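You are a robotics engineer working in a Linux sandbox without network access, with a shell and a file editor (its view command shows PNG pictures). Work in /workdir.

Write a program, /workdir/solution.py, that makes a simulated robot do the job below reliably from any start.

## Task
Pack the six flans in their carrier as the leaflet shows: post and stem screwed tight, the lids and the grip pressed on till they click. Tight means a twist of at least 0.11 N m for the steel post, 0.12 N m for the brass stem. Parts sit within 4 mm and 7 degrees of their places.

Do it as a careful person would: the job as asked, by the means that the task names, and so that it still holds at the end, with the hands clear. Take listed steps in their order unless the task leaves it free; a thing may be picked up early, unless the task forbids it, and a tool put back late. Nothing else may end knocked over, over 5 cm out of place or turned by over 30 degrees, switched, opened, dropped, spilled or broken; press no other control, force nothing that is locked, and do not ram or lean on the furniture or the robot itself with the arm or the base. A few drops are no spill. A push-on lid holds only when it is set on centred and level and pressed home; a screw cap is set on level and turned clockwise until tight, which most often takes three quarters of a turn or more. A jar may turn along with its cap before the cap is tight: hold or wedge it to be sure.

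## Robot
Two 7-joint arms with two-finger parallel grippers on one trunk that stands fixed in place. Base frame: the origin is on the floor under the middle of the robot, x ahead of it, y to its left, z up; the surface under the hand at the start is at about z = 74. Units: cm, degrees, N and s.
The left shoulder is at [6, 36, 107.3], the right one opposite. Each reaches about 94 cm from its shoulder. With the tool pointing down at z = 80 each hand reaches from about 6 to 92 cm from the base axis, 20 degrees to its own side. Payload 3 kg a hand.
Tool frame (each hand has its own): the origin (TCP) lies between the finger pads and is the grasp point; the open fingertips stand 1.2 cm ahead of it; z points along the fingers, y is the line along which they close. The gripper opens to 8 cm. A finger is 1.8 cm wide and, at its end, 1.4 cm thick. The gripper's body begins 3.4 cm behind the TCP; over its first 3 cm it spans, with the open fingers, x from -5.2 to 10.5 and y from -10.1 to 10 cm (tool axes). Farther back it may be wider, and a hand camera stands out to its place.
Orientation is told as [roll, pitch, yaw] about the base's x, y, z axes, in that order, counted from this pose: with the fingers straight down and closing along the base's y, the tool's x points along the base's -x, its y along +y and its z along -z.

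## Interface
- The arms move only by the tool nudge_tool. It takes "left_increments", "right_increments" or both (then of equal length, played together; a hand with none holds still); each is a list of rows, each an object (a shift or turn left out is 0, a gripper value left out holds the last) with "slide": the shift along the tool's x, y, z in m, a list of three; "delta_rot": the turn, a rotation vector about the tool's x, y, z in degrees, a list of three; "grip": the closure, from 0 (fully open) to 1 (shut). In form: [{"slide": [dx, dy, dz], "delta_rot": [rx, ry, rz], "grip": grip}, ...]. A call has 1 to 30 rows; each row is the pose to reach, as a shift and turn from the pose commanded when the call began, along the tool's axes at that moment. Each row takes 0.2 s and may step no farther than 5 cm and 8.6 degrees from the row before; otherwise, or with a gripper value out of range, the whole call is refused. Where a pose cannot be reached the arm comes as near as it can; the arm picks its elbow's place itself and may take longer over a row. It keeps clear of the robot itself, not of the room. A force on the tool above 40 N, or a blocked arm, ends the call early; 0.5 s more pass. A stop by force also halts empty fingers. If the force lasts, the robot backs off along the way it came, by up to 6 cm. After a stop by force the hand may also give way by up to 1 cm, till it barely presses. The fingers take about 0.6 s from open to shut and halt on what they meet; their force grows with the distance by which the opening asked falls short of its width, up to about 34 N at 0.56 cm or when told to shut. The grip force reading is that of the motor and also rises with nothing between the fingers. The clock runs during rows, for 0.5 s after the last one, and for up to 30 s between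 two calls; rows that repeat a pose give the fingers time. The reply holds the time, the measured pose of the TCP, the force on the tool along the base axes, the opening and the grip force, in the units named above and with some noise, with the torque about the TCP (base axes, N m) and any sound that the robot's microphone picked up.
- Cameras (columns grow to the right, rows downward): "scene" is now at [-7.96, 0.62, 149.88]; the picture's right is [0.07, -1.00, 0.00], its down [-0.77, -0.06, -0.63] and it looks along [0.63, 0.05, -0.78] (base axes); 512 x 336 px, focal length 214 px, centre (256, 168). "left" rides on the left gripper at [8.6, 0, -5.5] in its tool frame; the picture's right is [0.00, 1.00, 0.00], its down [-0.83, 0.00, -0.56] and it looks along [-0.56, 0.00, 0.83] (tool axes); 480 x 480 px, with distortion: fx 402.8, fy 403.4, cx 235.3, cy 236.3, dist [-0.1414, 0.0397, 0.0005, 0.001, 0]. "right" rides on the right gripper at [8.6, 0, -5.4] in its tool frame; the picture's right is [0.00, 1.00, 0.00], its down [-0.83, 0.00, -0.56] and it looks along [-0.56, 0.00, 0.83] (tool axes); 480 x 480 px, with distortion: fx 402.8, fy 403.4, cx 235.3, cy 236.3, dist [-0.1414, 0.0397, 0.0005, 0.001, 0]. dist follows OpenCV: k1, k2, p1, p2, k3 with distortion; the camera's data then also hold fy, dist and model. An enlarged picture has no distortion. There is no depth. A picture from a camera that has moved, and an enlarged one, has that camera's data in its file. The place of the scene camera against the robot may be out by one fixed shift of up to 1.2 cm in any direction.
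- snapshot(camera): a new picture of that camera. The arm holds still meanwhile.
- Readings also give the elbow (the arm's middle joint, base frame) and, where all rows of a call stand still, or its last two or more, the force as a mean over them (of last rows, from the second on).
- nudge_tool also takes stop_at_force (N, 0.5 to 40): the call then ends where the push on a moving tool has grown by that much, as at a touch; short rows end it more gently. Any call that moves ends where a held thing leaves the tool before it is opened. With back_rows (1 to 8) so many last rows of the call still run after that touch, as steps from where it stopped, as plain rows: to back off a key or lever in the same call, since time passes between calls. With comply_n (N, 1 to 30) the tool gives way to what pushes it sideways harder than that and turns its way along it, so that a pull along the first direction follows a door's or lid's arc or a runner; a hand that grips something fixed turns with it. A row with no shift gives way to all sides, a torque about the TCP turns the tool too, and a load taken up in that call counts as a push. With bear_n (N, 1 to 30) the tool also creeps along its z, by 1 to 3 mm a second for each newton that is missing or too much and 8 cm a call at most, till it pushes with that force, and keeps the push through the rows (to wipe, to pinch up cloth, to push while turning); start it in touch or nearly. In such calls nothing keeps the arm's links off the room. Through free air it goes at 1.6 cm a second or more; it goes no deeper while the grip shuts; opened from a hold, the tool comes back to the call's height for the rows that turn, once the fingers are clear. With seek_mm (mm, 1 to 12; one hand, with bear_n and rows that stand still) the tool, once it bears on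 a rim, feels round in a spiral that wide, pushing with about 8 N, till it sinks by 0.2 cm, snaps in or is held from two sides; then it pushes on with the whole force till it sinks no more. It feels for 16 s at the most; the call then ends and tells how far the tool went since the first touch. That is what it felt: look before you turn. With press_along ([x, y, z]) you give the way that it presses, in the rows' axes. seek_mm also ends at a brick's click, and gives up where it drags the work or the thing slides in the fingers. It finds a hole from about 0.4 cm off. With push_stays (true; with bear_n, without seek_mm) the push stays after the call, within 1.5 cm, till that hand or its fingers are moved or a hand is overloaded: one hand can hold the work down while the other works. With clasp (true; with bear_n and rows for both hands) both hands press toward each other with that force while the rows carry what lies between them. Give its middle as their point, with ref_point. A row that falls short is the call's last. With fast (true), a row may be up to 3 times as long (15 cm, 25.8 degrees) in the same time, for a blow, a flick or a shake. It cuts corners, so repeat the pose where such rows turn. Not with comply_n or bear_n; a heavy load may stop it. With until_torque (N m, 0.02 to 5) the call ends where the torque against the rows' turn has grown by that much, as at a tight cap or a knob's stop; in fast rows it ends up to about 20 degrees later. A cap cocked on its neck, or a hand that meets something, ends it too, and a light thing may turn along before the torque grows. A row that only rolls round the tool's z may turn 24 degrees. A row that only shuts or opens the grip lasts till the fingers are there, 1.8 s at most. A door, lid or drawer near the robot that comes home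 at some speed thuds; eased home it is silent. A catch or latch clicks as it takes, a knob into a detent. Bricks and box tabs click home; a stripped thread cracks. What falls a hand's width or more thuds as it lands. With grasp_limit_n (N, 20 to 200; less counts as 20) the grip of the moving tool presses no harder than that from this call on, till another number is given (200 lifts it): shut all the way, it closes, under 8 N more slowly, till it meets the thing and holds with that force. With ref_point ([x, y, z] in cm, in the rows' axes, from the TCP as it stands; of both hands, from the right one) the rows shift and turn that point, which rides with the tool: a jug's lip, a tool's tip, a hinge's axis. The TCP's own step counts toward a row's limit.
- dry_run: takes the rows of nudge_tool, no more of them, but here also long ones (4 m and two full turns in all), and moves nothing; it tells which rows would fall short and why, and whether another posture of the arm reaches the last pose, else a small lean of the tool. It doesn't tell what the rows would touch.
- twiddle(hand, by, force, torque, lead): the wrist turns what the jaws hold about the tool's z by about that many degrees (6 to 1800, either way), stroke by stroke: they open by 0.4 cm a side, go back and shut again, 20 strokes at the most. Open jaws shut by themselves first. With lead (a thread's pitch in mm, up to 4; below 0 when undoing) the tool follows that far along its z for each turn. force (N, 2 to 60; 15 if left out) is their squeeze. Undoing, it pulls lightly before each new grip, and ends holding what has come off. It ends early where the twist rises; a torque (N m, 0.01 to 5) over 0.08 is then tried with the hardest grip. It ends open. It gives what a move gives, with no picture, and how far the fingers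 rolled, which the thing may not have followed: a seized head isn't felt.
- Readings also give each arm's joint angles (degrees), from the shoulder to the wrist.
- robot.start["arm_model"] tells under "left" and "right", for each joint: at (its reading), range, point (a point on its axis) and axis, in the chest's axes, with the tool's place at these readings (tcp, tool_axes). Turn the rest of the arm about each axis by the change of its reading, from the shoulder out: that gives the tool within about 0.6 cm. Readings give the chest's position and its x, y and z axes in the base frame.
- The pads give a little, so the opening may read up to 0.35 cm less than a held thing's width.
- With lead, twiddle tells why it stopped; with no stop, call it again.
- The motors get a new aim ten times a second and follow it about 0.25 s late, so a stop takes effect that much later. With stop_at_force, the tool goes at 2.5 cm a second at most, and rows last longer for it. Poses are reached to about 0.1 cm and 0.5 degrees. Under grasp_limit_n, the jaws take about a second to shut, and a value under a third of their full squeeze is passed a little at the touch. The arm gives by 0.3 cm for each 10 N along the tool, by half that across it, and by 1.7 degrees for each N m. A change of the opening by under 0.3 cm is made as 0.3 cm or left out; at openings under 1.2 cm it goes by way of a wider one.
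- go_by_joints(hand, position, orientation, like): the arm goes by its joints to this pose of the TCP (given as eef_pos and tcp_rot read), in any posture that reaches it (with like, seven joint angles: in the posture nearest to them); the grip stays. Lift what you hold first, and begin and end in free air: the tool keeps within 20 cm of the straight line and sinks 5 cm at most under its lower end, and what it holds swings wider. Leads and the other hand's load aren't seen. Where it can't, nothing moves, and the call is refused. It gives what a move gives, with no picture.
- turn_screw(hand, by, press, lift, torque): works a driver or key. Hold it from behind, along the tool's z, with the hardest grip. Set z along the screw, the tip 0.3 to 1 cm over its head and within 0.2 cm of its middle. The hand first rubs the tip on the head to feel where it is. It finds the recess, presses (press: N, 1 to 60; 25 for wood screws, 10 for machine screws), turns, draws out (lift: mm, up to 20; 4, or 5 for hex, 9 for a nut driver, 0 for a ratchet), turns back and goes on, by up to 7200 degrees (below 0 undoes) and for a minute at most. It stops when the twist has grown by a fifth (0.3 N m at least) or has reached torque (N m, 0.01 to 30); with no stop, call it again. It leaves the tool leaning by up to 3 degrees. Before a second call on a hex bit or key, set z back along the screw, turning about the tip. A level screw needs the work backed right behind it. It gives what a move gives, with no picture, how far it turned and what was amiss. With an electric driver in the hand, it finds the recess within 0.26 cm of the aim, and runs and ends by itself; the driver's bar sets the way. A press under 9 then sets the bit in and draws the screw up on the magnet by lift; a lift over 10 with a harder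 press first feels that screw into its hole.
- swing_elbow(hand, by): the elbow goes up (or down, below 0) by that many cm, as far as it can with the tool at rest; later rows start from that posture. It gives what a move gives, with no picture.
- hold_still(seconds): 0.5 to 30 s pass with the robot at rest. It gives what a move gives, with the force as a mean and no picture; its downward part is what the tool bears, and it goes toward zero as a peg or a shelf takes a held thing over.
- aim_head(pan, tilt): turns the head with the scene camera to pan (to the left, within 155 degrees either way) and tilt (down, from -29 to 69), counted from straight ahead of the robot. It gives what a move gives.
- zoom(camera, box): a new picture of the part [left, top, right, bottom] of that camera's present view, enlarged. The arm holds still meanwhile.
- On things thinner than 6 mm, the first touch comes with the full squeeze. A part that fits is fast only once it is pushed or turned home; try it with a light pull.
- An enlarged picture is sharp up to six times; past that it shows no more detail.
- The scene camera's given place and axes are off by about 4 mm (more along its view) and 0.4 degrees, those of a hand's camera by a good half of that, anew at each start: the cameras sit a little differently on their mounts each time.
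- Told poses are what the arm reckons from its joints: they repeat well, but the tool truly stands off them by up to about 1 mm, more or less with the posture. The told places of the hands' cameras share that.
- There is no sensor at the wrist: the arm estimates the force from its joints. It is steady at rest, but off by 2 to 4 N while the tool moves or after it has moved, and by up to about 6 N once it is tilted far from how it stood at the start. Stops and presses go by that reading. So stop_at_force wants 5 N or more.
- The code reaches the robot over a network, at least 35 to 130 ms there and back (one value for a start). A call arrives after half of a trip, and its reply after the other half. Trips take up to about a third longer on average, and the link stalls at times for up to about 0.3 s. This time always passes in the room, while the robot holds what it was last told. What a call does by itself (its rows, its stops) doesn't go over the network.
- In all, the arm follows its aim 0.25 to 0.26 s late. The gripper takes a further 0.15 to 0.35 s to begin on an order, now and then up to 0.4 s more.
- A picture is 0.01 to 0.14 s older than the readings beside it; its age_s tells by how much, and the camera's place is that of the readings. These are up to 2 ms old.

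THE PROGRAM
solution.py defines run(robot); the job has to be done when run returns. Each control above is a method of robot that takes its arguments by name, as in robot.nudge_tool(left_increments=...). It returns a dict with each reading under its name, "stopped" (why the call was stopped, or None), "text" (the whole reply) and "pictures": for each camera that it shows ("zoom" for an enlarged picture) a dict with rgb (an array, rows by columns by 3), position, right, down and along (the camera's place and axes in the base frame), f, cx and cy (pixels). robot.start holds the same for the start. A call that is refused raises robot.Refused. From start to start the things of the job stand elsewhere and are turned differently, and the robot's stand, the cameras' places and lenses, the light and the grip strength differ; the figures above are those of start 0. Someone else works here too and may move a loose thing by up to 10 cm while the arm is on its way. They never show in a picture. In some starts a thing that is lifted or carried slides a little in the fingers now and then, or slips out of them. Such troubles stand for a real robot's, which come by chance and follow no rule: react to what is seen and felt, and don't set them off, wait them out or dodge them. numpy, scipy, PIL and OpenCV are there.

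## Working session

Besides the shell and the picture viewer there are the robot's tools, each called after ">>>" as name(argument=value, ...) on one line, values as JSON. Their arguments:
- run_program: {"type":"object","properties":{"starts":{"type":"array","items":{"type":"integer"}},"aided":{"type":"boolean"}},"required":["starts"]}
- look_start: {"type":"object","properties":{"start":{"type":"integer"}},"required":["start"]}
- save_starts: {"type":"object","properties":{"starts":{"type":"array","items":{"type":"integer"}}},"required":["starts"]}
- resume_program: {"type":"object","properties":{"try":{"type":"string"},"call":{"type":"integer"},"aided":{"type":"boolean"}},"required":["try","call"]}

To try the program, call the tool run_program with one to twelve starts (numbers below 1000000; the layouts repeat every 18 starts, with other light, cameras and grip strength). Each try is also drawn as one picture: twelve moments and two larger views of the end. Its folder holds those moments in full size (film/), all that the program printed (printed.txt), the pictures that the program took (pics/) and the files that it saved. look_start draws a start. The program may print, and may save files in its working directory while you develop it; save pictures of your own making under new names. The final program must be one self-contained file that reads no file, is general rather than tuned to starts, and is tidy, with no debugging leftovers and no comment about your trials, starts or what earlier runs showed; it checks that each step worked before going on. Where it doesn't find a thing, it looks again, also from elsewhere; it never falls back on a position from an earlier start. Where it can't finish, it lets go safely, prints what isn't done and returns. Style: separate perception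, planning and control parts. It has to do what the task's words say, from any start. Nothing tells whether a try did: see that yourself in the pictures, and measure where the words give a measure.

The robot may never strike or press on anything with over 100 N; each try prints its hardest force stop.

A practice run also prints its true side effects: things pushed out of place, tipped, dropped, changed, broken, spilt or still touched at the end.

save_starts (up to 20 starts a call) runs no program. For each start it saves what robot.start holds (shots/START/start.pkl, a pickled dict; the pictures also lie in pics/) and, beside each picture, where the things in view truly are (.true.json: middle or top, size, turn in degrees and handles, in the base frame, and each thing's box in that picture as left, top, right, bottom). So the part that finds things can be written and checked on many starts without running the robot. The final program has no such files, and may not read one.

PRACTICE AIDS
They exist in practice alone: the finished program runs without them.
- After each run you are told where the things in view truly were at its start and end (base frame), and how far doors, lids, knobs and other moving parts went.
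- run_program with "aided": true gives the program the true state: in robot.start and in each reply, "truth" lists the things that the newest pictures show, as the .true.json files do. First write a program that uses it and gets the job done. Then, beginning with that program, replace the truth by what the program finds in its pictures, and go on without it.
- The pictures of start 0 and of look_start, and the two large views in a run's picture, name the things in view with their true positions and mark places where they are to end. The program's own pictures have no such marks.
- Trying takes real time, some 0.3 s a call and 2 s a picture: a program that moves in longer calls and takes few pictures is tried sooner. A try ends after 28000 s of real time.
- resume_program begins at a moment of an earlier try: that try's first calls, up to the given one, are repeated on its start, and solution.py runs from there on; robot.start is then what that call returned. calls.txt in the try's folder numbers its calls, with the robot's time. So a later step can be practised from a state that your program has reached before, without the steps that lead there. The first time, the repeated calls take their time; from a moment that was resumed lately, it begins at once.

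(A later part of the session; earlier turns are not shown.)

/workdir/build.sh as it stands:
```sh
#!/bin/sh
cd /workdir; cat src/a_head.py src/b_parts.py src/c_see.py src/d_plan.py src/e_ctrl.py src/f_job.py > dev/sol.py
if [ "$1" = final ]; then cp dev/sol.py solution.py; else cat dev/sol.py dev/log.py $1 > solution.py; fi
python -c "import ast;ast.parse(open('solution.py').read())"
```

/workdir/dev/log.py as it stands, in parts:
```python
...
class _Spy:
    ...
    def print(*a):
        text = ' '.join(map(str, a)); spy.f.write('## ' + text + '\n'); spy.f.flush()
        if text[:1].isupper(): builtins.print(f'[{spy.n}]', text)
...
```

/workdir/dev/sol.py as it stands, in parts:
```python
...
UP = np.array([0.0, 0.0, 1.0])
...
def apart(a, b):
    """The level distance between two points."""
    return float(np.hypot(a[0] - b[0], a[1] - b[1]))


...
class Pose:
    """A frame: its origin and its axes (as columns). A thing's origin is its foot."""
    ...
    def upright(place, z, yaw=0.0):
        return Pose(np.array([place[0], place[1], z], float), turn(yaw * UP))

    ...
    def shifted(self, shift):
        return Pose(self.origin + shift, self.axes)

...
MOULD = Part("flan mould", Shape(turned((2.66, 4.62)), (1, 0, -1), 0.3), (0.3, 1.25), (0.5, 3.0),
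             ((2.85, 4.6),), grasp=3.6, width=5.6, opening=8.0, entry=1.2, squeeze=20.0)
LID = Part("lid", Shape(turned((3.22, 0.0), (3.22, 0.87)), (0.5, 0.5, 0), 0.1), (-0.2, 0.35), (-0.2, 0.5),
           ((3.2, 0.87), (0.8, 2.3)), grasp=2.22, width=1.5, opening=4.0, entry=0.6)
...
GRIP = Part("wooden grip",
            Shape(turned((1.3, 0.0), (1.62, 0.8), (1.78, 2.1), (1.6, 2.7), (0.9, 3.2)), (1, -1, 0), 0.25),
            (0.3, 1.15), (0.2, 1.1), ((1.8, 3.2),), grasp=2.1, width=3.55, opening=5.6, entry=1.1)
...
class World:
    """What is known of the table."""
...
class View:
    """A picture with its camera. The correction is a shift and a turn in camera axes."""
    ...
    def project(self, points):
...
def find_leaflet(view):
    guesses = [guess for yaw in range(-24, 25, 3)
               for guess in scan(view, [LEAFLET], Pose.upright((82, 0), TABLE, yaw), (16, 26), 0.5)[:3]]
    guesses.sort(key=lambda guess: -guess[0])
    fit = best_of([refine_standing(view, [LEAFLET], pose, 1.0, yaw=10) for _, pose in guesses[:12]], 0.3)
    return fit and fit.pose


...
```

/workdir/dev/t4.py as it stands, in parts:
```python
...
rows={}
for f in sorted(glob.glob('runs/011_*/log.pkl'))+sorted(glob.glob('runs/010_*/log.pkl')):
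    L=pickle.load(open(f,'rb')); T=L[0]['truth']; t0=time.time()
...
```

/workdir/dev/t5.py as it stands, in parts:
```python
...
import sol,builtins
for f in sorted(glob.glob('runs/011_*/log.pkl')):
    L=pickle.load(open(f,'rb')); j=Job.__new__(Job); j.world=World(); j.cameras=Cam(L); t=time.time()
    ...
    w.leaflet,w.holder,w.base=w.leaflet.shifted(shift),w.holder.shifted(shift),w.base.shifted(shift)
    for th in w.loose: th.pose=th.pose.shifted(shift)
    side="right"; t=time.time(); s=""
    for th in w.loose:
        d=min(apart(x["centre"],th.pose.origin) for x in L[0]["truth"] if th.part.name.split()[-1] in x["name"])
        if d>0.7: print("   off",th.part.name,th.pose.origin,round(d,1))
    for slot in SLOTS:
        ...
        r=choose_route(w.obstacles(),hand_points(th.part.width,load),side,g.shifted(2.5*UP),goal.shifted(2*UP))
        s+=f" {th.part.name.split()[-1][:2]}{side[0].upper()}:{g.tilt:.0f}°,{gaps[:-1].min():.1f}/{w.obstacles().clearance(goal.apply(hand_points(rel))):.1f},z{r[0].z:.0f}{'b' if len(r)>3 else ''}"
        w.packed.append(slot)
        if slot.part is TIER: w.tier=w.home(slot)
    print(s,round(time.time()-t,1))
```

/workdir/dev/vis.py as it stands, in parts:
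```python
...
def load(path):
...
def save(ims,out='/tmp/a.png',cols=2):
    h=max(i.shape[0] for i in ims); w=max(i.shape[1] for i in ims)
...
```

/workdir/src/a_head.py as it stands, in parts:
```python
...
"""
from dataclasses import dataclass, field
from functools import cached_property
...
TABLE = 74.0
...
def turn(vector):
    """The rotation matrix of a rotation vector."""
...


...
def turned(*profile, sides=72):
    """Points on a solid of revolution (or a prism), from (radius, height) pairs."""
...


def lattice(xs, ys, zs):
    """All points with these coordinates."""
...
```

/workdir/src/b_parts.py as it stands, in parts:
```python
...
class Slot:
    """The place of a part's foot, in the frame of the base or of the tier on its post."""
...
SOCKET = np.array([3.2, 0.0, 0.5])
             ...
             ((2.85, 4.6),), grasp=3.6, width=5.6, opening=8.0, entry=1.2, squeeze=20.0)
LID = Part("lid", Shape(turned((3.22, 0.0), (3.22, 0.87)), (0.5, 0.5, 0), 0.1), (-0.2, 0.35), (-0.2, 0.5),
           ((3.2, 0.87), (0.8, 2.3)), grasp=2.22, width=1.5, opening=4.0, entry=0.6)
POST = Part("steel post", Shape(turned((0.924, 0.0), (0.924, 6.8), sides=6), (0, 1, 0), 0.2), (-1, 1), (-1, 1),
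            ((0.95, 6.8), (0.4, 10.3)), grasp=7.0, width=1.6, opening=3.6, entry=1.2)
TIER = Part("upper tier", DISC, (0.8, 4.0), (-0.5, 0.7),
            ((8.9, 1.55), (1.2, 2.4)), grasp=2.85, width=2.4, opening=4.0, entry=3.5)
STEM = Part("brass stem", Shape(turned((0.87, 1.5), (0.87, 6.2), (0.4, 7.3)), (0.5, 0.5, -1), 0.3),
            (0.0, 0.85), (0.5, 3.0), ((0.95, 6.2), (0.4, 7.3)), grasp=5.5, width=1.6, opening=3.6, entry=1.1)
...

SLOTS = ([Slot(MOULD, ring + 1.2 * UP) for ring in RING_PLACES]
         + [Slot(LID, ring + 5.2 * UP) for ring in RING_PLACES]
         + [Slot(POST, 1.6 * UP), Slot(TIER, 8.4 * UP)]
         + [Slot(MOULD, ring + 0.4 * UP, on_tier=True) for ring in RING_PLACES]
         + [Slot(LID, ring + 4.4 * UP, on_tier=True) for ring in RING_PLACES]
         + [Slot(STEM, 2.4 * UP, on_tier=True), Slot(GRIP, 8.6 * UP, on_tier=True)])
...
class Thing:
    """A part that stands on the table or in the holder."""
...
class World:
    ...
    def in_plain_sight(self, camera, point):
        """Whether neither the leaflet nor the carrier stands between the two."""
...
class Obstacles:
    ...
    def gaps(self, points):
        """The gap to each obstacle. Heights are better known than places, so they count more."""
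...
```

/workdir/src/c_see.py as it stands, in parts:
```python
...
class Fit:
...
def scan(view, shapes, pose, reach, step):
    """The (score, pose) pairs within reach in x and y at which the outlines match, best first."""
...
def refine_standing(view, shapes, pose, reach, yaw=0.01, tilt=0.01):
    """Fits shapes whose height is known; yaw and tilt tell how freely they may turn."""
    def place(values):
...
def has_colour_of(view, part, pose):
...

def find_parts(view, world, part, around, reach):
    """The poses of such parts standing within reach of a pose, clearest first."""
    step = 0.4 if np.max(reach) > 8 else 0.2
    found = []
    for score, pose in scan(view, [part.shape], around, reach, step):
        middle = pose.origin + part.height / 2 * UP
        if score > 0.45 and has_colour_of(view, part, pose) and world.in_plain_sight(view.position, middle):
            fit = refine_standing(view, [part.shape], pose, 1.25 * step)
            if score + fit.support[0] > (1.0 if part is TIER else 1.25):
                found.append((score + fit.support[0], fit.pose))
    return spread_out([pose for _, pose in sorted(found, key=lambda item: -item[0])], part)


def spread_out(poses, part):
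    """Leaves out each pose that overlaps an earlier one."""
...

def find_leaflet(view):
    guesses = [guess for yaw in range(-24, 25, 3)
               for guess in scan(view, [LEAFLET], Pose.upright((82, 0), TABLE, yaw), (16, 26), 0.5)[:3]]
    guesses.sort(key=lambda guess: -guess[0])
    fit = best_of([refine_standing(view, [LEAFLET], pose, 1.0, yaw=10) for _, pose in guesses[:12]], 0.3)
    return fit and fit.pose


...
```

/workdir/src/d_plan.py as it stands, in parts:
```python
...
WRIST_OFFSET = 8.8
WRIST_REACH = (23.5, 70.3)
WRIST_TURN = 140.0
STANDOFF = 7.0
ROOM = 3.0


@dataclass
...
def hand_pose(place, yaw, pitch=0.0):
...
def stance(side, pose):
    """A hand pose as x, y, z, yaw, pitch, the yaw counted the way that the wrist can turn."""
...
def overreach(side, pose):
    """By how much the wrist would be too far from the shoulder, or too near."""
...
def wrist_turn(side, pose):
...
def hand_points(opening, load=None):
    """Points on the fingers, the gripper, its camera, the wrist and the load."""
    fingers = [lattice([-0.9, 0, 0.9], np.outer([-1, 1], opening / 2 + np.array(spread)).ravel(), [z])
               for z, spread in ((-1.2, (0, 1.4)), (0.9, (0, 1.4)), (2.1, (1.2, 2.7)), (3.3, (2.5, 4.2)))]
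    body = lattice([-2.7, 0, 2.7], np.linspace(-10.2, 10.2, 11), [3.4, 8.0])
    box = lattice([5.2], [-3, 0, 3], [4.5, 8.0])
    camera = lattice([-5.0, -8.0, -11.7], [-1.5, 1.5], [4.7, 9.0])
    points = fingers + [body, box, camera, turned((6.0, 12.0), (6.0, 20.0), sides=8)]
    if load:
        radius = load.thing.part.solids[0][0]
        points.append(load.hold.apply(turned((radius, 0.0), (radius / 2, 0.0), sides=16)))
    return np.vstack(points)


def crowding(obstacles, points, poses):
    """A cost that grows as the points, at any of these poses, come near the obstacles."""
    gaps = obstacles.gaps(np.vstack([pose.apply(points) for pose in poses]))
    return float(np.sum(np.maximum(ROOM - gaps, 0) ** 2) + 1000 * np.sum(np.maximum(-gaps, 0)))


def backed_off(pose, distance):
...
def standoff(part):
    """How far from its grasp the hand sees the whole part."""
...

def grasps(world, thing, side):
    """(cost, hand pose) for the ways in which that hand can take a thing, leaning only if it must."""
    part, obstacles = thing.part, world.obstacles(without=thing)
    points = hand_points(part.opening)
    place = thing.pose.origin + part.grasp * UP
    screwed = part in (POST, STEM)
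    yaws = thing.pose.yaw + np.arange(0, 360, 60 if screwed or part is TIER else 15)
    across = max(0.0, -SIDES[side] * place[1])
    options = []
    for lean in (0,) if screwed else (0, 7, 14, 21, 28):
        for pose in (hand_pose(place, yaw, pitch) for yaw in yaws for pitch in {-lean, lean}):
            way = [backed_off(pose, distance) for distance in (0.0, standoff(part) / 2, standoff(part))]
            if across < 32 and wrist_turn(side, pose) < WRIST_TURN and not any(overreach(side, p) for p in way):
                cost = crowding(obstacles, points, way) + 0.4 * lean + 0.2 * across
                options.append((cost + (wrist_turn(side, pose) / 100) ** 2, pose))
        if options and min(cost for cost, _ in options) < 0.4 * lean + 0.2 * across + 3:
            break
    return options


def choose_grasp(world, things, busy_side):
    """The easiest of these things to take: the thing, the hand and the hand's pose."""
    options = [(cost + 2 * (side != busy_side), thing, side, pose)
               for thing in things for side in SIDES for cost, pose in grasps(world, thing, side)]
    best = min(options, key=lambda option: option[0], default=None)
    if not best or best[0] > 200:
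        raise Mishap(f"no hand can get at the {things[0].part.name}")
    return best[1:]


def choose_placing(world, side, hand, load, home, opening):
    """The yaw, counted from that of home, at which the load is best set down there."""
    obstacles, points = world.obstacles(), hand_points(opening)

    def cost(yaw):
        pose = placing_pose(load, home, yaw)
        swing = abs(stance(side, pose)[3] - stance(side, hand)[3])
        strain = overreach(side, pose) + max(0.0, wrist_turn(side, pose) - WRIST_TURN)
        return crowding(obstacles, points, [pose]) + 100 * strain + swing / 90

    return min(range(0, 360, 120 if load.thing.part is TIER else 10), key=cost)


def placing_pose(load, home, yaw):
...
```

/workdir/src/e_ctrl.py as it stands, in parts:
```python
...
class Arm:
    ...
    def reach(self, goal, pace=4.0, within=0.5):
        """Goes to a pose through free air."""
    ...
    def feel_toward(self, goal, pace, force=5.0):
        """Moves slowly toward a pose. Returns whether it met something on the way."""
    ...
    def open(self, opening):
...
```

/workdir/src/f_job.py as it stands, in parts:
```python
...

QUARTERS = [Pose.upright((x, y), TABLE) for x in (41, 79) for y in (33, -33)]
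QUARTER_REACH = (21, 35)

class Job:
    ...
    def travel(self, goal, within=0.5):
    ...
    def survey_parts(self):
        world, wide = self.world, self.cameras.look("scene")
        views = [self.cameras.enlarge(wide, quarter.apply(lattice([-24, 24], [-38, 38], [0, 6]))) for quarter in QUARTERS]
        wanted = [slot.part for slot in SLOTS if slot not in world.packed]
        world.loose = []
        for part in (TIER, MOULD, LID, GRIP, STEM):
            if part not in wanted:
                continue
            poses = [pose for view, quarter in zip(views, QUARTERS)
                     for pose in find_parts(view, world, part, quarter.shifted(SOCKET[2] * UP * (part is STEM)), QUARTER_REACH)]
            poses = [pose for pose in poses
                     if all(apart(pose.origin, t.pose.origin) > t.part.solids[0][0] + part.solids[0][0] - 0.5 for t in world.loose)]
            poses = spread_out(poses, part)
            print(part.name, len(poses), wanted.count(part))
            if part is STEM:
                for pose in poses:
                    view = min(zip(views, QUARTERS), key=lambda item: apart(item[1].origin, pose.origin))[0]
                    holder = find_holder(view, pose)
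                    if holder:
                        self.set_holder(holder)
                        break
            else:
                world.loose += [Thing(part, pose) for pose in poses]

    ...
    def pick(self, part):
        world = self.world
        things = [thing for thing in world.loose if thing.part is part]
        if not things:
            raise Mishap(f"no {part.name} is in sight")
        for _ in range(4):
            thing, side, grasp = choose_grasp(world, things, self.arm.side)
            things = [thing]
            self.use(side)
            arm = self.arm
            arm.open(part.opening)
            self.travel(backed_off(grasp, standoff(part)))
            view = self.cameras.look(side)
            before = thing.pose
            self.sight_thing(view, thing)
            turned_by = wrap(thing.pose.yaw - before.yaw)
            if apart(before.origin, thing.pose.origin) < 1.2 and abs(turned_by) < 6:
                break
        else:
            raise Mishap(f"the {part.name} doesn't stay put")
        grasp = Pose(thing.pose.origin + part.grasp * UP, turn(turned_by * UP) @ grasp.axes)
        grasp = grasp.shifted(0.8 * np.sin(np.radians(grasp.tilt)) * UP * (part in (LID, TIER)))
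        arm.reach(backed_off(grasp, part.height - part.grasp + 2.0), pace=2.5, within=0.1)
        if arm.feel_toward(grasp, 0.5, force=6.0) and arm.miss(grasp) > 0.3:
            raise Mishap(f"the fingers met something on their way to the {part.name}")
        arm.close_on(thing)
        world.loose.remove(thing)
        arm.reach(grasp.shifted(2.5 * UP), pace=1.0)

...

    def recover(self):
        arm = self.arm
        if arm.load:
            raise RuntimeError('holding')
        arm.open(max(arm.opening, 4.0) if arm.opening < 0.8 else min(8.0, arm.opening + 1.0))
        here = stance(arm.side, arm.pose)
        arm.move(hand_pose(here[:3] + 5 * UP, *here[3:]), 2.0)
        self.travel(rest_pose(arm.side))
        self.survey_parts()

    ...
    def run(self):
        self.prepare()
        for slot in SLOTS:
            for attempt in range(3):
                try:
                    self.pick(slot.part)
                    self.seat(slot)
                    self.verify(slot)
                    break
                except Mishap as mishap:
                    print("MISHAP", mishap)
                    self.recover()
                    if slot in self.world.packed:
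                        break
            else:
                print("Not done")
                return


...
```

```bash
cd /workdir && python - <<'E'
import re
p='src/c_see.py'; s=open(p).read()
old=s[s.index('def find_parts'):s.index('def find_leaflet')]
new='''def sightings(view, world, part, around, reach):
    """(quality, pose) for each such part that stands within reach of a pose."""
    step = 0.4 if np.max(reach) > 8 else 0.2
    found = []
    for score, pose in scan(view, [part.shape], around, reach, step):
        middle = pose.origin + part.height / 2 * UP
        if score > 0.45 and has_colour_of(view, part, pose) and world.in_plain_sight(view.position, middle):
            fit = refine_standing(view, [part.shape], pose, 1.25 * step)
            if score + fit.support[0] > (1.0 if part is TIER else 1.25):
                found.append((score + fit.support[0], fit.pose))
    return found


def distinct(found, part):
    """The poses of these sightings, clearest first, without those that overlap a clearer one."""
    kept = []
    for _, pose in sorted(found, key=lambda sighting: -sighting[0]):
        if all(apart(pose.origin, other.origin) > 1.5 * part.solids[0][0] for other in kept):
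            kept.append(pose)
    return kept


def find_parts(view, world, part, around, reach):
    return distinct(sightings(view, world, part, around, reach), part)


'''
open(p,'w').write(s.replace(old,new))
p='src/f_job.py'; s=open(p).read()
old=s[s.index('            poses = [pose for view, quarter'):s.index('            poses = [pose for pose in poses')]
new='''            poses = distinct([seen for view, quarter in zip(views, QUARTERS)
                     for seen in sightings(view, world, part, quarter.shifted(SOCKET[2] * UP * (part is STEM)), QUARTER_REACH)], part)
'''
s=s.replace(old,new).replace('            poses = spread_out(poses, part)\n','').replace('for y in (33, -33)]\nQUARTER_REACH = (21, 35)','for y in (32, -32)]\nQUARTER_REACH = (21, 34)')
open(p,'w').write(s)
E
./build.sh; sed -i 's/if d>0.7:/if d>0.7 and (d<5 or th.part is not LID):/' dev/t5.py; python dev/t5.py
```

```text
runs/011_start20/log.pkl [1, 6, 6, 1, 1] [81.   7.4 74. ] [ 0.1 -1.2  0. ] 3.6
 moR:0°,3.3/3.0,z82 moR:0°,4.1/2.8,z85 moR:0°,3.8/3.0,z83 liR:0°,9.0/1.0,z83 liR:0°,3.0/1.0,z83 liL:0°,6.9/1.0,z85 poR:0°,2.3/2.0,z90 tiL:0°,3.9/1.4,z90 moR:0°,3.2/2.9,z91 moL:0°,1.0/2.8,z92 moR:7°,0.2/2.9,z92 liL:0°,3.9/1.0,z91 liL:0°,10.7/1.0,z91 liL:7°,17.6/0.8,z93 stR:0°,4.4/2.0,z96 grR:14°,2.2/1.8,z96 1.2
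runs/011_start21/log.pkl [1, 6, 7, 1, 2] [83. -3. 74.] [-0.5  0.2  0. ] 3.5
 moR:0°,5.8/3.0,z82 moR:0°,8.9/3.0,z85 moR:0°,8.8/3.0,z82 liR:0°,19.4/1.0,z83 liL:0°,8.3/1.0,z83 liL:0°,10.1/1.0,z85 poR:0°,2.3/2.0,z90 tiL:0°,4.2/1.4,z90 moR:0°,3.5/3.1,z91 moR:7°,1.9/2.9,z92 moR:21°,0.6/2.5,z91 liL:0°,5.5/1.0,z91 liL:0°,7.6/1.0,z91 liL:0°,13.2/1.0,z93 stR:0°,5.1/2.0,z96 grR:0°,1.5/2.0,z96 1.5
runs/011_start22/log.pkl [1, 6, 8, 1, 1] [89. -5. 74.] [-0.7 -1.   0. ] 4.2Traceback (most recent call last):
  File "/workdir/dev/t5.py", line 22, in <module>
    th,side,g=choose_grasp(w,[x for x in w.loose if x.part is slot.part],side)
              ~~~~~~~~~~~~^^^^^^^^^^^^^^^^^^^^^^^^^^^^^^^^^^^^^^^^^^^^^^^^^^^^
  File "/workdir/dev/sol.py", line 659, in choose_grasp
    raise Mishap(f"no hand can get at the {things[0].part.name}")
sol.Mishap: no hand can get at the wooden grip
```

```bash
cd /workdir && cat > dev/t6.py <<'E'
import sys,glob,pickle,time; sys.path.insert(0,'dev')
from sol import *
import vis
np.set_printoptions(suppress=True,precision=2,linewidth=200)
ims=[]
for f in sorted(glob.glob('runs/011_*/log.pkl'))+sorted(glob.glob('runs/010_*/log.pkl')):
    L=pickle.load(open(f,'rb')); V=[View(e['pic'],np.zeros(6)) for e in L[:6]]
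    if '011' in f: w=World(leaflet=find_leaflet(V[5])); tiles=[(v,q,QUARTER_REACH) for v,q in zip(V[1:5],QUARTERS)]
    else: w=World(leaflet=find_leaflet(V[3])); tiles=[(V[1],Pose.upright((58,27),74),(36,38)),(V[2],Pose.upright((58,-27),74),(36,38))]
    line=f[5:16]
    for part,n in ((LID,6),(MOULD,6),(GRIP,1),(STEM,1)):
        S=[(q,p,v) for v,a,r in tiles for q,p in sightings(v,w,part,a.shifted(.5*UP*(part is STEM)),r)]
        keep=distinct([s[:2] for s in S],part); S=sorted([s for s in S if any(s[1] is k for k in keep)],key=lambda s:-s[0])
        line+=f' {part.name[-3:]} {S[n-1][0]:.2f}|'+','.join(f'{s[0]:.2f}' for s in S[n:n+2])
        if part is LID:
          for q,p,v in S[n:]+[s for s in S[:n] if s[0]<1.6]:
            u=v.project(p.origin); im=cv2.resize(cv2.getRectSubPix(v.picture['rgb'],(70,70),tuple(map(float,u))),(210,210)); cv2.putText(im,f'{q:.2f} {p.origin[:2].round()}',(3,14),0,0.5,(255,0,0)); ims.append(im)
    print(line)
vis.save(ims,cols=7)
E
python dev/t6.py
```

```text
011_start20 lid 1.71| uld 1.78| rip 1.98|1.44,1.42 tem 1.93|
011_start21 lid 1.83|1.25 uld 1.72| rip 1.97|1.43,1.28 tem 1.93|1.25
011_start22 lid 1.59|1.47,1.39 uld 1.71| rip 1.98|1.43 tem 1.86|
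011_start24 lid 1.87| uld 1.72| rip 1.96|1.48 tem 1.92|
011_start25 lid 1.78| uld 1.75| rip 1.98|1.41,1.28 tem 1.93|
011_start26 lid 1.76| uld 1.74| rip 1.98|1.49,1.41 tem 1.95|
011_start27 lid 1.72| uld 1.72| rip 1.98|1.49,1.29 tem 1.90|
011_start28 lid 1.76| uld 1.83| rip 1.97|1.47 tem 1.95|
011_start29 lid 1.73| uld 1.80| rip 1.98|1.30,1.26 tem 1.86|1.31
011_start30 lid 1.71| uld 1.75| rip 1.97|1.48,1.40 tem 1.94|1.28
011_start31 lid 1.76|1.38 uld 1.69| rip 1.97|1.46,1.36 tem 1.92|
011_start32 lid 1.68| uld 1.83| rip 1.99|1.37 tem 1.88|1.30
010_start1/ lid 1.63|1.26 uld 1.89| rip 1.98|1.29 tem 1.44|
010_start15 lid 1.33|1.28,1.26 uld 1.95| rip 1.99|1.40 tem 1.86|
010_start5/ lid 1.61|1.38 uld 1.93| rip 1.70|1.41 tem 1.76|
```

View /tmp/a.png

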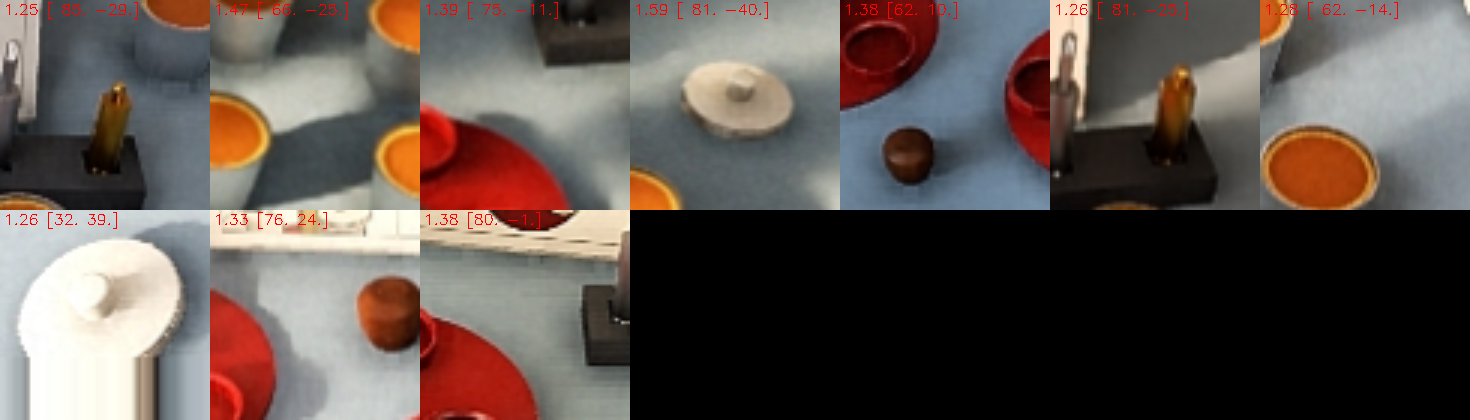

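```bash
cd /workdir && cat > dev/t7.py <<'E'
import sys,glob,pickle,time; sys.path.insert(0,'dev')
from sol import *
np.set_printoptions(suppress=True,precision=2,linewidth=200)
res={}
for f in sorted(glob.glob('runs/011_*/log.pkl'))+['runs/010_start1/log.pkl','runs/010_start5/log.pkl']:
    L=pickle.load(open(f,'rb')); V=[View(e['pic'],np.zeros(6)) for e in L[:6]]
    if '011' in f: w=World(leaflet=find_leaflet(V[5])); tiles=[(v,q,QUARTER_REACH) for v,q in zip(V[1:5],QUARTERS)]
    else: w=World(leaflet=find_leaflet(V[3])); tiles=[(V[1],Pose.upright((58,27),74),(36,38)),(V[2],Pose.upright((58,-27),74),(36,38))]
    for col,con in (((.5,.5,0),.2),((1,1,-1),.2),((1,1,-1),.3),((1,2,-2),.35)):
        LID.shape.colour,LID.shape.contrast=col,con
        S=[(q,p) for v,a,r in tiles for q,p in sightings(v,w,LID,a,r)]
        keep=distinct(S,LID); S=sorted([s[0] for s in S if any(s[1] is k for k in keep)],reverse=True)+[0,0]
        res.setdefault((col,con),[]).append(S[5:7])
for k,v in res.items(): print(k); print(np.array(v).T)
E
python dev/t7.py
```

```text
((0.5, 0.5, 0), 0.2)
[[1.62 1.74 1.44 1.77 1.5  1.68 1.64 1.66 1.64 1.61 1.66 1.56 1.47 1.41]
 [0.   0.   0.   0.   0.   0.   0.   0.   0.   0.   0.   0.   0.   0.  ]]
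((1, 1, -1), 0.2)
[[1.64 1.86 1.65 1.83 1.66 1.76 1.75 1.8  1.74 1.71 1.78 1.75 1.34 1.48]
 [0.   0.   0.   0.   0.   0.   0.   0.   0.   0.   0.   0.   0.   0.  ]]
((1, 1, -1), 0.3)
[[1.56 1.8  1.53 1.76 1.59 1.7  1.67 1.7  1.68 1.64 1.74 1.67 0.   0.  ]
 [0.   0.   0.   0.   0.   0.   0.   0.   0.   0.   0.   0.   0.   0.  ]]
((1, 2, -2), 0.35)
[[1.67 1.82 1.5  1.81 1.68 1.72 1.75 1.75 1.7  1.66 1.82 1.78 0.   0.  ]
 [0.   0.   0.   0.   0.   0.   0.   0.   0.   0.   0.   0.   0.   0.  ]]
```

```bash
cd /workdir && sed -i 's/(0.5, 0.5, 0), 0.1), (-0.2, 0.35)/(0.7, 0.9, -0.6), 0.17), (-0.2, 0.35)/' src/b_parts.py && sed -i 's/world.loose += \[Thing(part, pose) for pose in poses\]/world.loose += [Thing(part, pose) for pose in poses[:wanted.count(part)]]/' src/f_job.py && ./build.sh && sed -i 's/        s+=f" {th/        if g.tilt>1 or gaps[:-1].min()<2 or len(r)>3: s+=f" {th/' dev/t5.py && python dev/t5.py
```

```text
runs/011_start20/log.pkl [1, 6, 6, 1, 1] [81.   7.4 74. ] [ 0.1 -1.2  0. ] 3.6
 moL:0°,1.0/2.8,z92 moR:7°,0.2/2.9,z92 liL:7°,17.6/0.8,z93 grR:14°,2.2/1.8,z96 1.3
runs/011_start21/log.pkl [1, 6, 6, 1, 2] [83. -3. 74.] [-0.5  0.2  0. ] 3.5
 moR:7°,1.9/2.9,z92 moR:21°,1.4/2.5,z91 grR:0°,1.5/2.0,z96 1.1
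runs/011_start22/log.pkl [1, 6, 6, 1, 1] [89. -5. 74.] [-0.7 -1.   0. ] 3.6Traceback (most recent call last):
  File "/workdir/dev/t5.py", line 22, in <module>
    th,side,g=choose_grasp(w,[x for x in w.loose if x.part is slot.part],side)
              ~~~~~~~~~~~~^^^^^^^^^^^^^^^^^^^^^^^^^^^^^^^^^^^^^^^^^^^^^^^^^^^^
  File "/workdir/dev/sol.py", line 659, in choose_grasp
    raise Mishap(f"no hand can get at the {things[0].part.name}")
sol.Mishap: no hand can get at the wooden grip
```

```bash
cd /workdir && python - <<'E'
p='src/d_plan.py'; s=open(p).read()
s=s.replace('WRIST_REACH = (23.5, 70.3)','WRIST_REACH = (23.5, 71.0)').replace('part is TIER else 15)','part is TIER else 10)').replace('(0, 7, 14, 21, 28)','(0, 4, 8, 13, 19, 26)')
old=s[s.index('def choose_grasp'):s.index('    best = min(options')]
new='''def choose_grasp(world, things, busy_side):
    """Which of these things to take, with which hand and in which pose.

    Easy ones go first, and so do those that the growing carrier would shut in.
    """
    options = [(cost + 2 * (side != busy_side) - max(0.0, 22 - apart(thing.pose.origin, world.base.origin)),
                thing, side, pose)
               for thing in things for side in SIDES for cost, pose in grasps(world, thing, side)]
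'''
s=s.replace(old,new)
open(p,'w').write(s)
p='dev/t5.py'; s=open(p).read()
s=s.replace("        th,side,g=choose_grasp(w,[x for x in w.loose if x.part is slot.part],side)\n","""        try: th,side,g=choose_grasp(w,[x for x in w.loose if x.part is slot.part],side)
        except Mishap as m: s+=' !!'+str(m); continue
        gr=[x for x in w.loose if x.part is GRIP][0]; gc.append(min([c for sd in SIDES for c,_ in grasps(w,gr,sd)]+[999]))
""").replace('s=""','s=""; gc=[]').replace("print(s,round(time.time()-t,1))","print(s,round(time.time()-t,1),np.array(gc) if max(gc)>10 else '')")
s=s.replace("    for th in w.loose: th.pose","    for th in w.loose: th.pose").replace('    side="right";','    pickle.dump([(k,getattr(w,k).origin,getattr(w,k).axes) for k in ("leaflet","holder","base")]+[(x.part.name,x.pose.origin,x.pose.axes) for x in w.loose],open(f.replace("log","world"),"wb"))\n    side="right";')
open(p,'w').write(s)
E
./build.sh; python dev/t5.py
```

```text
runs/011_start20/log.pkl [1, 6, 6, 1, 1] [81.   7.4 74. ] [ 0.1 -1.2  0. ] 3.7
 moR:8°,0.0/2.8,z92 liL:4°,18.8/0.9,z93 grR:13°,2.0/1.8,z96 3.7 
runs/011_start21/log.pkl [1, 6, 6, 1, 2] [83. -3. 74.] [-0.5  0.2  0. ] 3.4
 moR:19°,2.0/2.6,z91 grR:0°,1.8/2.0,z96 2.0 
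runs/011_start22/log.pkl [1, 6, 6, 1, 1] [89. -5. 74.] [-0.7 -1.   0. ] 3.7
 grL:4°,0.5/2.0,z96 2.6 [ 3.4  6.2  6.2  6.2  8.8  8.8  8.8  8.8 14.4 19.5 19.5 19.5 25.5 25.5 25.5 25.5]
runs/011_start24/log.pkl [1, 6, 6, 1, 1] [81.4 -9.5 74. ] [0.9 0.9 0. ] 3.3
 liL:4°,10.0/0.9,z93 grR:13°,-0.1/1.8,z96 3.0 [  7.7   8.    8.    8.    9.5   9.5   9.5   5.7  20.6  31.2  31.2  31.2 121.4 121.4 121.4 121.4]
runs/011_start25/log.pkl [1, 6, 6, 1, 1] [81.9  0.3 74. ] [ 1.  -0.3  0. ] 3.4
 1.7 
runs/011_start26/log.pkl [1, 6, 6, 1, 1] [82.5  1.9 74. ] [-0.7  0.2  0. ] 3.3
 moR:0°,5.6/3.0,z84b liR:4°,3.1/0.9,z91b liL:4°,23.7/0.9,z91 2.1 
runs/011_start27/log.pkl [1, 6, 6, 1, 1] [88.5  9.4 74. ] [-0.2 -0.8  0. ] 3.3
 moR:19°,4.5/2.6,z91 grL:13°,0.9/1.8,z96 2.5 [19.4 20.9 20.9 20.9 22.3 22.3 22.3  9.6 18.8 23.2 23.2 23.2 29.9 29.9 29.9 29.9]
runs/011_start28/log.pkl [1, 6, 6, 1, 1] [83.2  0.6 74. ] [-0.6  0.4  0. ] 3.5
   off flan mould [ 59.2 -36.2  74. ] 1.0
   off flan mould [ 64.3 -25.9  74. ] 0.9
   off flan mould [ 63.7 -46.2  74. ] 1.3
   off lid [87.2 31.9 74. ] 0.9
   off wooden grip [ 68.2 -16.5  74. ] 0.7
   off brass stem [ 77.5 -19.8  74.5] 0.9
   off steel post [ 76.8 -13.5  74.5] 0.8
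 liL:4°,6.9/0.9,z91 liL:13°,2.7/0.6,z93 1.9 
runs/011_start29/log.pkl [1, 6, 7, 1, 2] [87.  -6.9 74. ] [0.3 1.2 0. ] 3.3
 moR:13°,2.3/2.7,z91 liL:4°,14.0/0.9,z93 grR:0°,0.7/2.0,z96 2.1 
runs/011_start30/log.pkl [1, 6, 6, 1, 1] [81.6 -2.  74. ] [0.7 0.1 0. ] 3.6
 liL:4°,22.8/0.9,z93 1.5 
runs/011_start31/log.pkl [1, 6, 6, 1, 1] [82.8 -1.7 74. ] [ 0.1 -0.9  0. ] 3.4
 moR:13°,20.8/2.7,z91 2.0 
runs/011_start32/log.pkl [1, 6, 6, 1, 2] [ 88.5 -12.3  74. ] [-0.1  0.   0. ] 3.7
 moR:4°,17.7/3.0,z91 liR:19°,1.6/0.5,z91 grR:0°,0.6/2.0,z96 3.0 [ 2.2  2.5  2.5  2.5  4.1  4.1  4.1  3.9 15.1 16.7 16.7 16.7 19.6 19.6 19.6 19.6]
```

```bash
cd /workdir && python - <<'E'
p='src/d_plan.py'; s=open(p).read()
s=s.replace('turned((6.0, 12.0), (6.0, 20.0), sides=8)','turned((4.8, 12.0), (5.0, 20.0), sides=12)')
old=s[s.index('def grasps'):s.index('def choose_grasp')]
new='''def grasp_poses(thing, lean):
    """(cost, hand pose) for the grasps that a thing offers to a hand that leans so far."""
    part = thing.part
    if lean and part in SCREWED:
        return []
    heights = {part.grasp + 0.8 * np.sin(np.radians(lean)): 0.0}
    if part is MOULD:
        heights[part.height + 0.3] = 6.0
    yaws = thing.pose.yaw + np.arange(0, 360, 60 if part in SCREWED else 30 if part is TIER else 10)
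    return [(cost + 0.4 * lean, hand_pose(thing.pose.origin + height * UP, yaw, pitch))
            for height, cost in heights.items() for yaw in yaws for pitch in {-lean, lean}]


def best_grasp(world, thing, side):
    """The cost and the pose of that hand's best way to take a thing."""
    obstacles, points = world.obstacles(without=thing), hand_points(thing.part.opening)
    across = max(0.0, -SIDES[side] * thing.pose.origin[1])
    best = (np.inf, None)
    for lean in LEANS if across < 32 else ():
        for cost, pose in grasp_poses(thing, lean):
            cost += 0.2 * across + (wrist_turn(side, pose) / 100) ** 2
            way = [backed_off(pose, share * standoff(thing.part)) for share in (0.0, 0.5, 1.0)]
            if cost < best[0] and wrist_turn(side, pose) < WRIST_TURN and not any(overreach(side, p) for p in way):
                cost += crowding(obstacles, points, way)
                if cost < best[0]:
                    best = (cost, pose)
        if best[0] < 0.4 * lean + 0.2 * across + 2:
            break
    return best


def grasp_cost(world, thing):
    return min(best_grasp(world, thing, side)[0] for side in SIDES)


def will_be_shut_in(world, thing, count):
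    """Whether a thing gets much harder to take once so many parts are packed."""
    later = replace(world, packed=SLOTS[:count], tier=world.base.shifted(TIER_SLOT.offset))
    return grasp_cost(later, thing) > grasp_cost(world, thing) + 6


def free_spot(world, side, near):
    """A place on the table with room around it, easy to reach and not far from here."""
    obstacles = world.obstacles()

    def cost(place):
        room = obstacles.gaps(place[None] - 10 * UP)[:-1].min()
        strain = overreach(side, Pose(place + 3 * UP)) + overreach(side, Pose(place + [6, 0, 12]))
        return 6 * max(0.0, 8 - room) + 4 * max(0.0, 23 - apart(place, world.base.origin)) + 50 * strain + apart(place, near)

    return min(lattice(np.arange(36, 69, 2), SIDES[side] * np.arange(-10, 51, 2), [TABLE]), key=cost)


'''
s=s.replace(old,new).replace('for cost, pose in grasps(world, thing, side)]','for cost, pose in [best_grasp(world, thing, side)]]').replace('ROOM = 3.0\n','ROOM = 3.0\nLEANS = (0, 4, 8, 13, 19, 26)\n')
open(p,'w').write(s)
p='src/a_head.py'; s=open(p).read(); open(p,'w').write(s.replace('dataclass, field','dataclass, field, replace'))
p='src/b_parts.py'; s=open(p).read()
s=s.replace('SLOTS = (','SCREWED = (POST, STEM)\nPRESSED = (LID, GRIP)\n\nTIER_SLOT = Slot(TIER, 8.4 * UP)\nSLOTS = (').replace('Slot(TIER, 8.4 * UP)]','TIER_SLOT]')
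open(p,'w').write(s)
p='src/f_job.py'; s=open(p).read()
s=s.replace('''        grasp = Pose(thing.pose.origin + part.grasp * UP, turn(turned_by * UP) @ grasp.axes)
        grasp = grasp.shifted(0.8 * np.sin(np.radians(grasp.tilt)) * UP * (part in (LID, TIER)))
''','''        grasp = Pose(grasp.origin + thing.pose.origin - before.origin, turn(turned_by * UP) @ grasp.axes)
''')
s=s.replace('''    def recover(self):''','''    def set_down(self, home):
        world, arm, thing = self.world, self.arm, self.arm.load.thing
        yaw = choose_placing(world, arm.side, arm.pose, arm.load, home, thing.part.opening)
        goal = placing_pose(arm.load, home, yaw)
        goal = hand_pose(goal.origin, *stance(arm.side, goal)[3:])
        self.travel(goal.shifted(2.2 * UP), within=0.15)
        arm.feel_toward(goal.shifted(-0.15 * UP), 0.3)
        arm.open(thing.part.opening)
        world.loose.append(Thing(thing.part, home @ Pose.upright((0, 0), 0, yaw)))
        arm.reach(backed_off(goal, thing.part.height - thing.part.grasp + 2.5), pace=2.0)

    def keep_grip_free(self, count):
        world = self.world
        for thing in [thing for thing in world.loose if thing.part is GRIP]:
            if will_be_shut_in(world, thing, count):
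                print('Staging the grip')
                self.pick(GRIP)
                self.set_down(Pose(free_spot(world, self.arm.side, self.arm.pose.origin)))

    def recover(self):''')
s=s.replace('''                    self.pick(slot.part)
''','''                    if slot is SLOTS[0] or slot is TIER_SLOT:
                        self.keep_grip_free(7 if slot is SLOTS[0] else 15)
                    self.pick(slot.part)
''')
open(p,'w').write(s)
p='dev/t5.py'; s=open(p).read()
s=s.replace("min([c for sd in SIDES for c,_ in grasps(w,gr,sd)]+[999])","grasp_cost(w,gr)").replace("glob.glob('runs/011_*/log.pkl')","glob.glob('runs/011_*2[04]/log.pkl')")
open(p,'w').write(s)
E
./build.sh; python dev/t5.py
```

```text
runs/011_start20/log.pkl [1, 6, 6, 1, 1] [81.   7.4 74. ] [ 0.1 -1.2  0. ] 3.6
 moR:4°,0.2/3.1,z94 liL:4°,18.8/1.0,z93 grR:13°,2.0/2.0,z96 3.5 
runs/011_start24/log.pkl [1, 6, 6, 1, 1] [81.4 -9.5 74. ] [0.9 0.9 0. ] 3.8
 liL:4°,10.0/1.0,z93 grR:13°,0.0/2.0,z96 2.8 [ 7.7  8.   8.   8.   9.3  9.3  9.3  5.7 18.7 25.2 25.2 25.2 31.8 31.8 31.8 31.8]
```

```bash
cd /workdir && python - <<'E'
p='src/d_plan.py'; s=open(p).read()
s=s.replace("    return float(np.sum(np.maximum(ROOM - gaps, 0) ** 2) + 1000 * np.sum(np.maximum(-gaps, 0)))","""    return float(sum(weight * np.sum(np.maximum(wanted - gaps, 0) ** 2)
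                     for wanted, weight in ((ROOM, 1), (1.2, 25), (0.2, 1000))))""")
open(p,'w').write(s)
E
./build.sh; python dev/t5.py
```

```text
runs/011_start20/log.pkl [1, 6, 6, 1, 1] [81.   7.4 74. ] [ 0.1 -1.2  0. ] 3.4
 moR:19°,1.8/2.9,z94 liL:4°,18.8/1.0,z93 grR:13°,2.0/2.0,z96 3.3 
runs/011_start24/log.pkl [1, 6, 6, 1, 1] [81.4 -9.5 74. ] [0.9 0.9 0. ] 3.3
 liL:4°,10.0/1.0,z93 grR:19°,0.4/2.1,z96 2.6 [ 7.7  8.   8.   8.   9.5  9.5  9.5  5.7 25.1 45.6 45.6 45.6 85.5 85.5 85.5 85.5]
```

>>> run_program(starts=[20,21,22], aided=true)

```text
start 20: the program ran to its end; ended at 777 s after 439 calls; force stops 0; side effects: none; picture: runs/012_start20/film.png
truly, at the start (base frame, cm): flan carrier base middle [58.8, -1.3, 75.4], turned -83.0 degrees; upper flan tier middle [69.0, 21.5, 75.2], turned -90.0 degrees; filled flan mould middle [40.9, -2.5, 76.3], turned -97.0 degrees; filled flan mould middle [65.3, -22.3, 76.3], turned 98.0 degrees; filled flan mould middle [44.8, -17.0, 76.3], turned -75.0 degrees; filled flan mould middle [84.7, -20.7, 76.3], turned -76.0 degrees; filled flan mould middle [74.4, 3.9, 76.3], turned -170.0 degrees; filled flan mould middle [69.4, -42.4, 76.3], turned -6.0 degrees; steel post middle [75.6, -12.0, 79.6], turned -90.0 degrees; brass stem middle [75.6, -18.4, 78.1], turned -90.0 degrees; wooden grip middle [53.6, -15.5, 75.6], turned 67.0 degrees; white flan lid middle [40.1, 8.7, 75.1], turned -104.0 degrees; white flan lid middle [49.3, 23.4, 75.1], turned 80.0 degrees; white flan lid middle [32.7, 21.5, 75.1], turned -152.0 degrees; white flan lid middle [67.5, 40.5, 75.1], turned -161.0 degrees; white flan lid middle [83.6, 40.2, 75.1], turned -34.0 degrees
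truly, at the end (base frame, cm): flan carrier base middle [58.7, -1.4, 75.4], turned -84.0 degrees; upper flan tier middle [58.8, -1.4, 83.6], turned -82.0 degrees; filled flan mould middle [55.4, 3.2, 77.5], turned -82.0 degrees; filled flan mould middle [55.3, 3.1, 85.1], turned 152.0 degrees; filled flan mould middle [56.4, -6.6, 77.5], turned -78.0 degrees; filled flan mould middle [56.7, -6.6, 85.1], turned -80.0 degrees; filled flan mould middle [64.3, -0.6, 85.1], turned -9.0 degrees; steel post middle [58.7, -1.4, 80.8], turned -84.0 degrees; brass stem middle [58.7, -1.4, 88.5], turned -99.0 degrees; wooden grip middle [58.7, -1.4, 92.6], turned 35.0 degrees; white flan lid middle [55.4, 3.2, 80.4], turned -108.0 degrees; white flan lid middle [64.3, -0.6, 88.0], turned 77.0 degrees; white flan lid middle [56.7, -6.6, 88.0], turned -153.0 degrees; white flan lid middle [56.4, -6.6, 80.4], turned -166.0 degrees; white flan lid middle [55.3, 3.1, 88.0], turned -35.0 degrees; post holder middle [75.6, -15.2, 75.0], turned -90.0 degrees
[199] Staging the grip
[238 t416.7] MOVED filled flan mould by>=7.7 to [71.5, -26.8, 76.3] yaw96.0 tilt0
[239] MISHAP the flan mould isn't where it was
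[243 t422.9] MOVED white flan lid by>=9.8 to [64.3, -0.8, 80.4] yaw138.0 tilt0
[245 t422.9] MOVED white flan lid by>=9.8 to [56.4, -6.6, 80.4] yaw-165.0 tilt0
[246 t422.9] MOVED white flan lid by>=9.8 to [64.3, -0.8, 80.4] yaw138.0 tilt0
[247 t422.9] MOVED white flan lid by>=9.8 to [56.4, -6.6, 80.4] yaw-165.0 tilt0
[284 t475.2] MOVED filled flan mould by>=0.5 to [64.3, -0.6, 85.1] yaw-9.0 tilt3
[293 t485.6] MOVED filled flan mould by>=7.5 to [64.3, -0.8, 77.5] yaw-174.0 tilt0
packed 16 cpu 14

start 21: the program ran to its end; ended at 23 s after 18 calls; force stops 0; side effects: none; picture: runs/012_start21/film.png
truly, at the start (base frame, cm): flan carrier base middle [54.6, -5.1, 75.4], turned -94.0 degrees; upper flan tier middle [69.7, 16.5, 75.2], turned -90.0 degrees; filled flan mould middle [69.9, -4.1, 76.3], turned 39.0 degrees; filled flan mould middle [40.5, -25.9, 76.3], turned -144.0 degrees; filled flan mould middle [68.4, -20.6, 76.3], turned -164.0 degrees; filled flan mould middle [78.1, -47.4, 76.3], turned 72.0 degrees; filled flan mould middle [89.0, -33.4, 76.3], turned -25.0 degrees; filled flan mould middle [57.0, -29.7, 76.3], turned -120.0 degrees; steel post middle [77.0, -20.3, 79.6], turned -91.0 degrees; brass stem middle [76.9, -26.7, 78.1], turned -91.0 degrees; wooden grip middle [74.3, -12.0, 75.6], turned 173.0 degrees; white flan lid middle [41.5, 13.2, 75.1], turned -51.0 degrees; white flan lid middle [48.0, 23.3, 75.1], turned -161.0 degrees; white flan lid middle [63.4, 32.8, 75.1], turned -149.0 degrees; white flan lid middle [41.6, 36.9, 75.1], turned -124.0 degrees; white flan lid middle [78.8, 37.4, 75.1], turned -148.0 degrees
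truly, at the end (base frame, cm): flan carrier base middle [54.6, -5.1, 75.4], turned -94.0 degrees; upper flan tier middle [69.7, 16.5, 75.2], turned -90.0 degrees; filled flan mould middle [69.9, -4.1, 76.3], turned 39.0 degrees; filled flan mould middle [40.5, -25.9, 76.3], turned -144.0 degrees; filled flan mould middle [68.4, -20.6, 76.3], turned -164.0 degrees; filled flan mould middle [78.1, -47.4, 76.3], turned 72.0 degrees; filled flan mould middle [89.0, -33.4, 76.3], turned -25.0 degrees; filled flan mould middle [57.0, -29.7, 76.3], turned -120.0 degrees; steel post middle [77.0, -20.3, 79.6], turned -91.0 degrees; brass stem middle [76.9, -26.7, 78.1], turned -91.0 degrees; wooden grip middle [74.3, -12.0, 75.6], turned 173.0 degrees; white flan lid middle [41.5, 13.2, 75.1], turned -51.0 degrees; white flan lid middle [48.0, 23.3, 75.1], turned -161.0 degrees; white flan lid middle [63.4, 32.8, 75.1], turned -149.0 degrees; white flan lid middle [41.6, 36.9, 75.1], turned -124.0 degrees; white flan lid middle [78.8, 37.4, 75.1], turned -148.0 degrees
Traceback (most recent call last):
  File "solution.py", line 1207, in run
    try: _run(spy)
         ~~~~^^^^^
  File "solution.py", line 1145, in run
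    Job(robot).run()
    ~~~~~~~~~~~~~~^^
  File "solution.py", line 1124, in run
    self.prepare()
    ~~~~~~~~~~~~^^
  File "solution.py", line 1115, in prepare
    self.calibrate_hand(side)
    ~~~~~~~~~~~~~~~~~~~^^^^^^
  File "solution.py", line 965, in calibrate_hand
    self.cameras.corrections[side] = calibrate(pictures, Pose.upright(world.base.origin, TABLE))
                                     ~~~~~~~~~^^^^^^^^^^^^^^^^^^^^^^^^^^^^^^^^^^^^^^^^^^^^^^^^^^
  File "solution.py", line 538, in calibrate
    raise Mishap("the pictures of the base don't agree")
<run_path>.Mishap: the pictures of the base don't agree

packed 0 cpu 5

start 22: the program ran to its end; ended at 302 s after 233 calls; force stops 0; side effects: none; picture: runs/012_start22/film.png
truly, at the start (base frame, cm): flan carrier base middle [63.4, -4.7, 75.4], turned -90.0 degrees; upper flan tier middle [76.8, 15.6, 75.2], turned -92.0 degrees; filled flan mould middle [59.0, -18.9, 76.3], turned -100.0 degrees; filled flan mould middle [56.8, -29.6, 76.3], turned 159.0 degrees; filled flan mould middle [67.4, -31.1, 76.3], turned -176.0 degrees; filled flan mould middle [70.5, -22.0, 76.3], turned 144.0 degrees; filled flan mould middle [43.9, -13.0, 76.3], turned 133.0 degrees; filled flan mould middle [54.7, -41.3, 76.3], turned -63.0 degrees; steel post middle [79.9, -15.3, 79.6], turned -84.0 degrees; brass stem middle [80.6, -21.6, 78.1], turned -84.0 degrees; wooden grip middle [77.7, 0.8, 75.6], turned -23.0 degrees; white flan lid middle [60.6, 10.1, 75.1], turned 109.0 degrees; white flan lid middle [59.2, 37.6, 75.1], turned 165.0 degrees; white flan lid middle [60.2, 25.3, 75.1], turned -84.0 degrees; white flan lid middle [44.8, 18.7, 75.1], turned -160.0 degrees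; white flan lid middle [73.6, 39.0, 75.1], turned -27.0 degrees
truly, at the end (base frame, cm): flan carrier base middle [63.4, -4.7, 75.4], turned -90.0 degrees; upper flan tier middle [76.8, 15.6, 75.2], turned -92.0 degrees; filled flan mould middle [69.2, -4.7, 77.5], turned -109.0 degrees; filled flan mould middle [56.8, -29.6, 76.3], turned 159.0 degrees; filled flan mould middle [67.4, -31.1, 76.3], turned -176.0 degrees; filled flan mould middle [60.6, 0.3, 77.5], turned -166.0 degrees; filled flan mould middle [60.6, -9.6, 77.5], turned 133.0 degrees; filled flan mould middle [54.7, -41.3, 76.3], turned -63.0 degrees; steel post middle [79.9, -15.3, 79.6], turned -84.0 degrees; brass stem middle [80.6, -21.6, 78.1], turned -84.0 degrees; wooden grip middle [77.7, 0.8, 75.6], turned -23.0 degrees; white flan lid middle [69.2, -4.7, 80.4], turned 104.0 degrees; white flan lid middle [59.2, 37.6, 75.1], turned 165.0 degrees; white flan lid middle [60.2, 25.3, 75.1], turned -84.0 degrees; white flan lid middle [60.6, -9.6, 80.4], turned -160.0 degrees; white flan lid middle [73.6, 39.0, 75.1], turned -27.0 degrees
[102 t135.9] MOVED white flan lid by>=2.5 to [60.6, 10.0, 75.1] yaw107.0 tilt0
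[102] MISHAP the lid slipped out of the fingers
[108 t143.7] MOVED white flan lid by>=54.8 to [80.4, -41.1, 75.1] yaw-173.0 tilt0
[110 t143.7] MOVED white flan lid by>=54.8 to [80.4, -41.1, 75.1] yaw-173.0 tilt0
[198] MISHAP the holder isn't where it was
[211] MISHAP the holder isn't where it was
[224] MISHAP the holder isn't where it was
[233] Not done
packed 6 cpu 18
```

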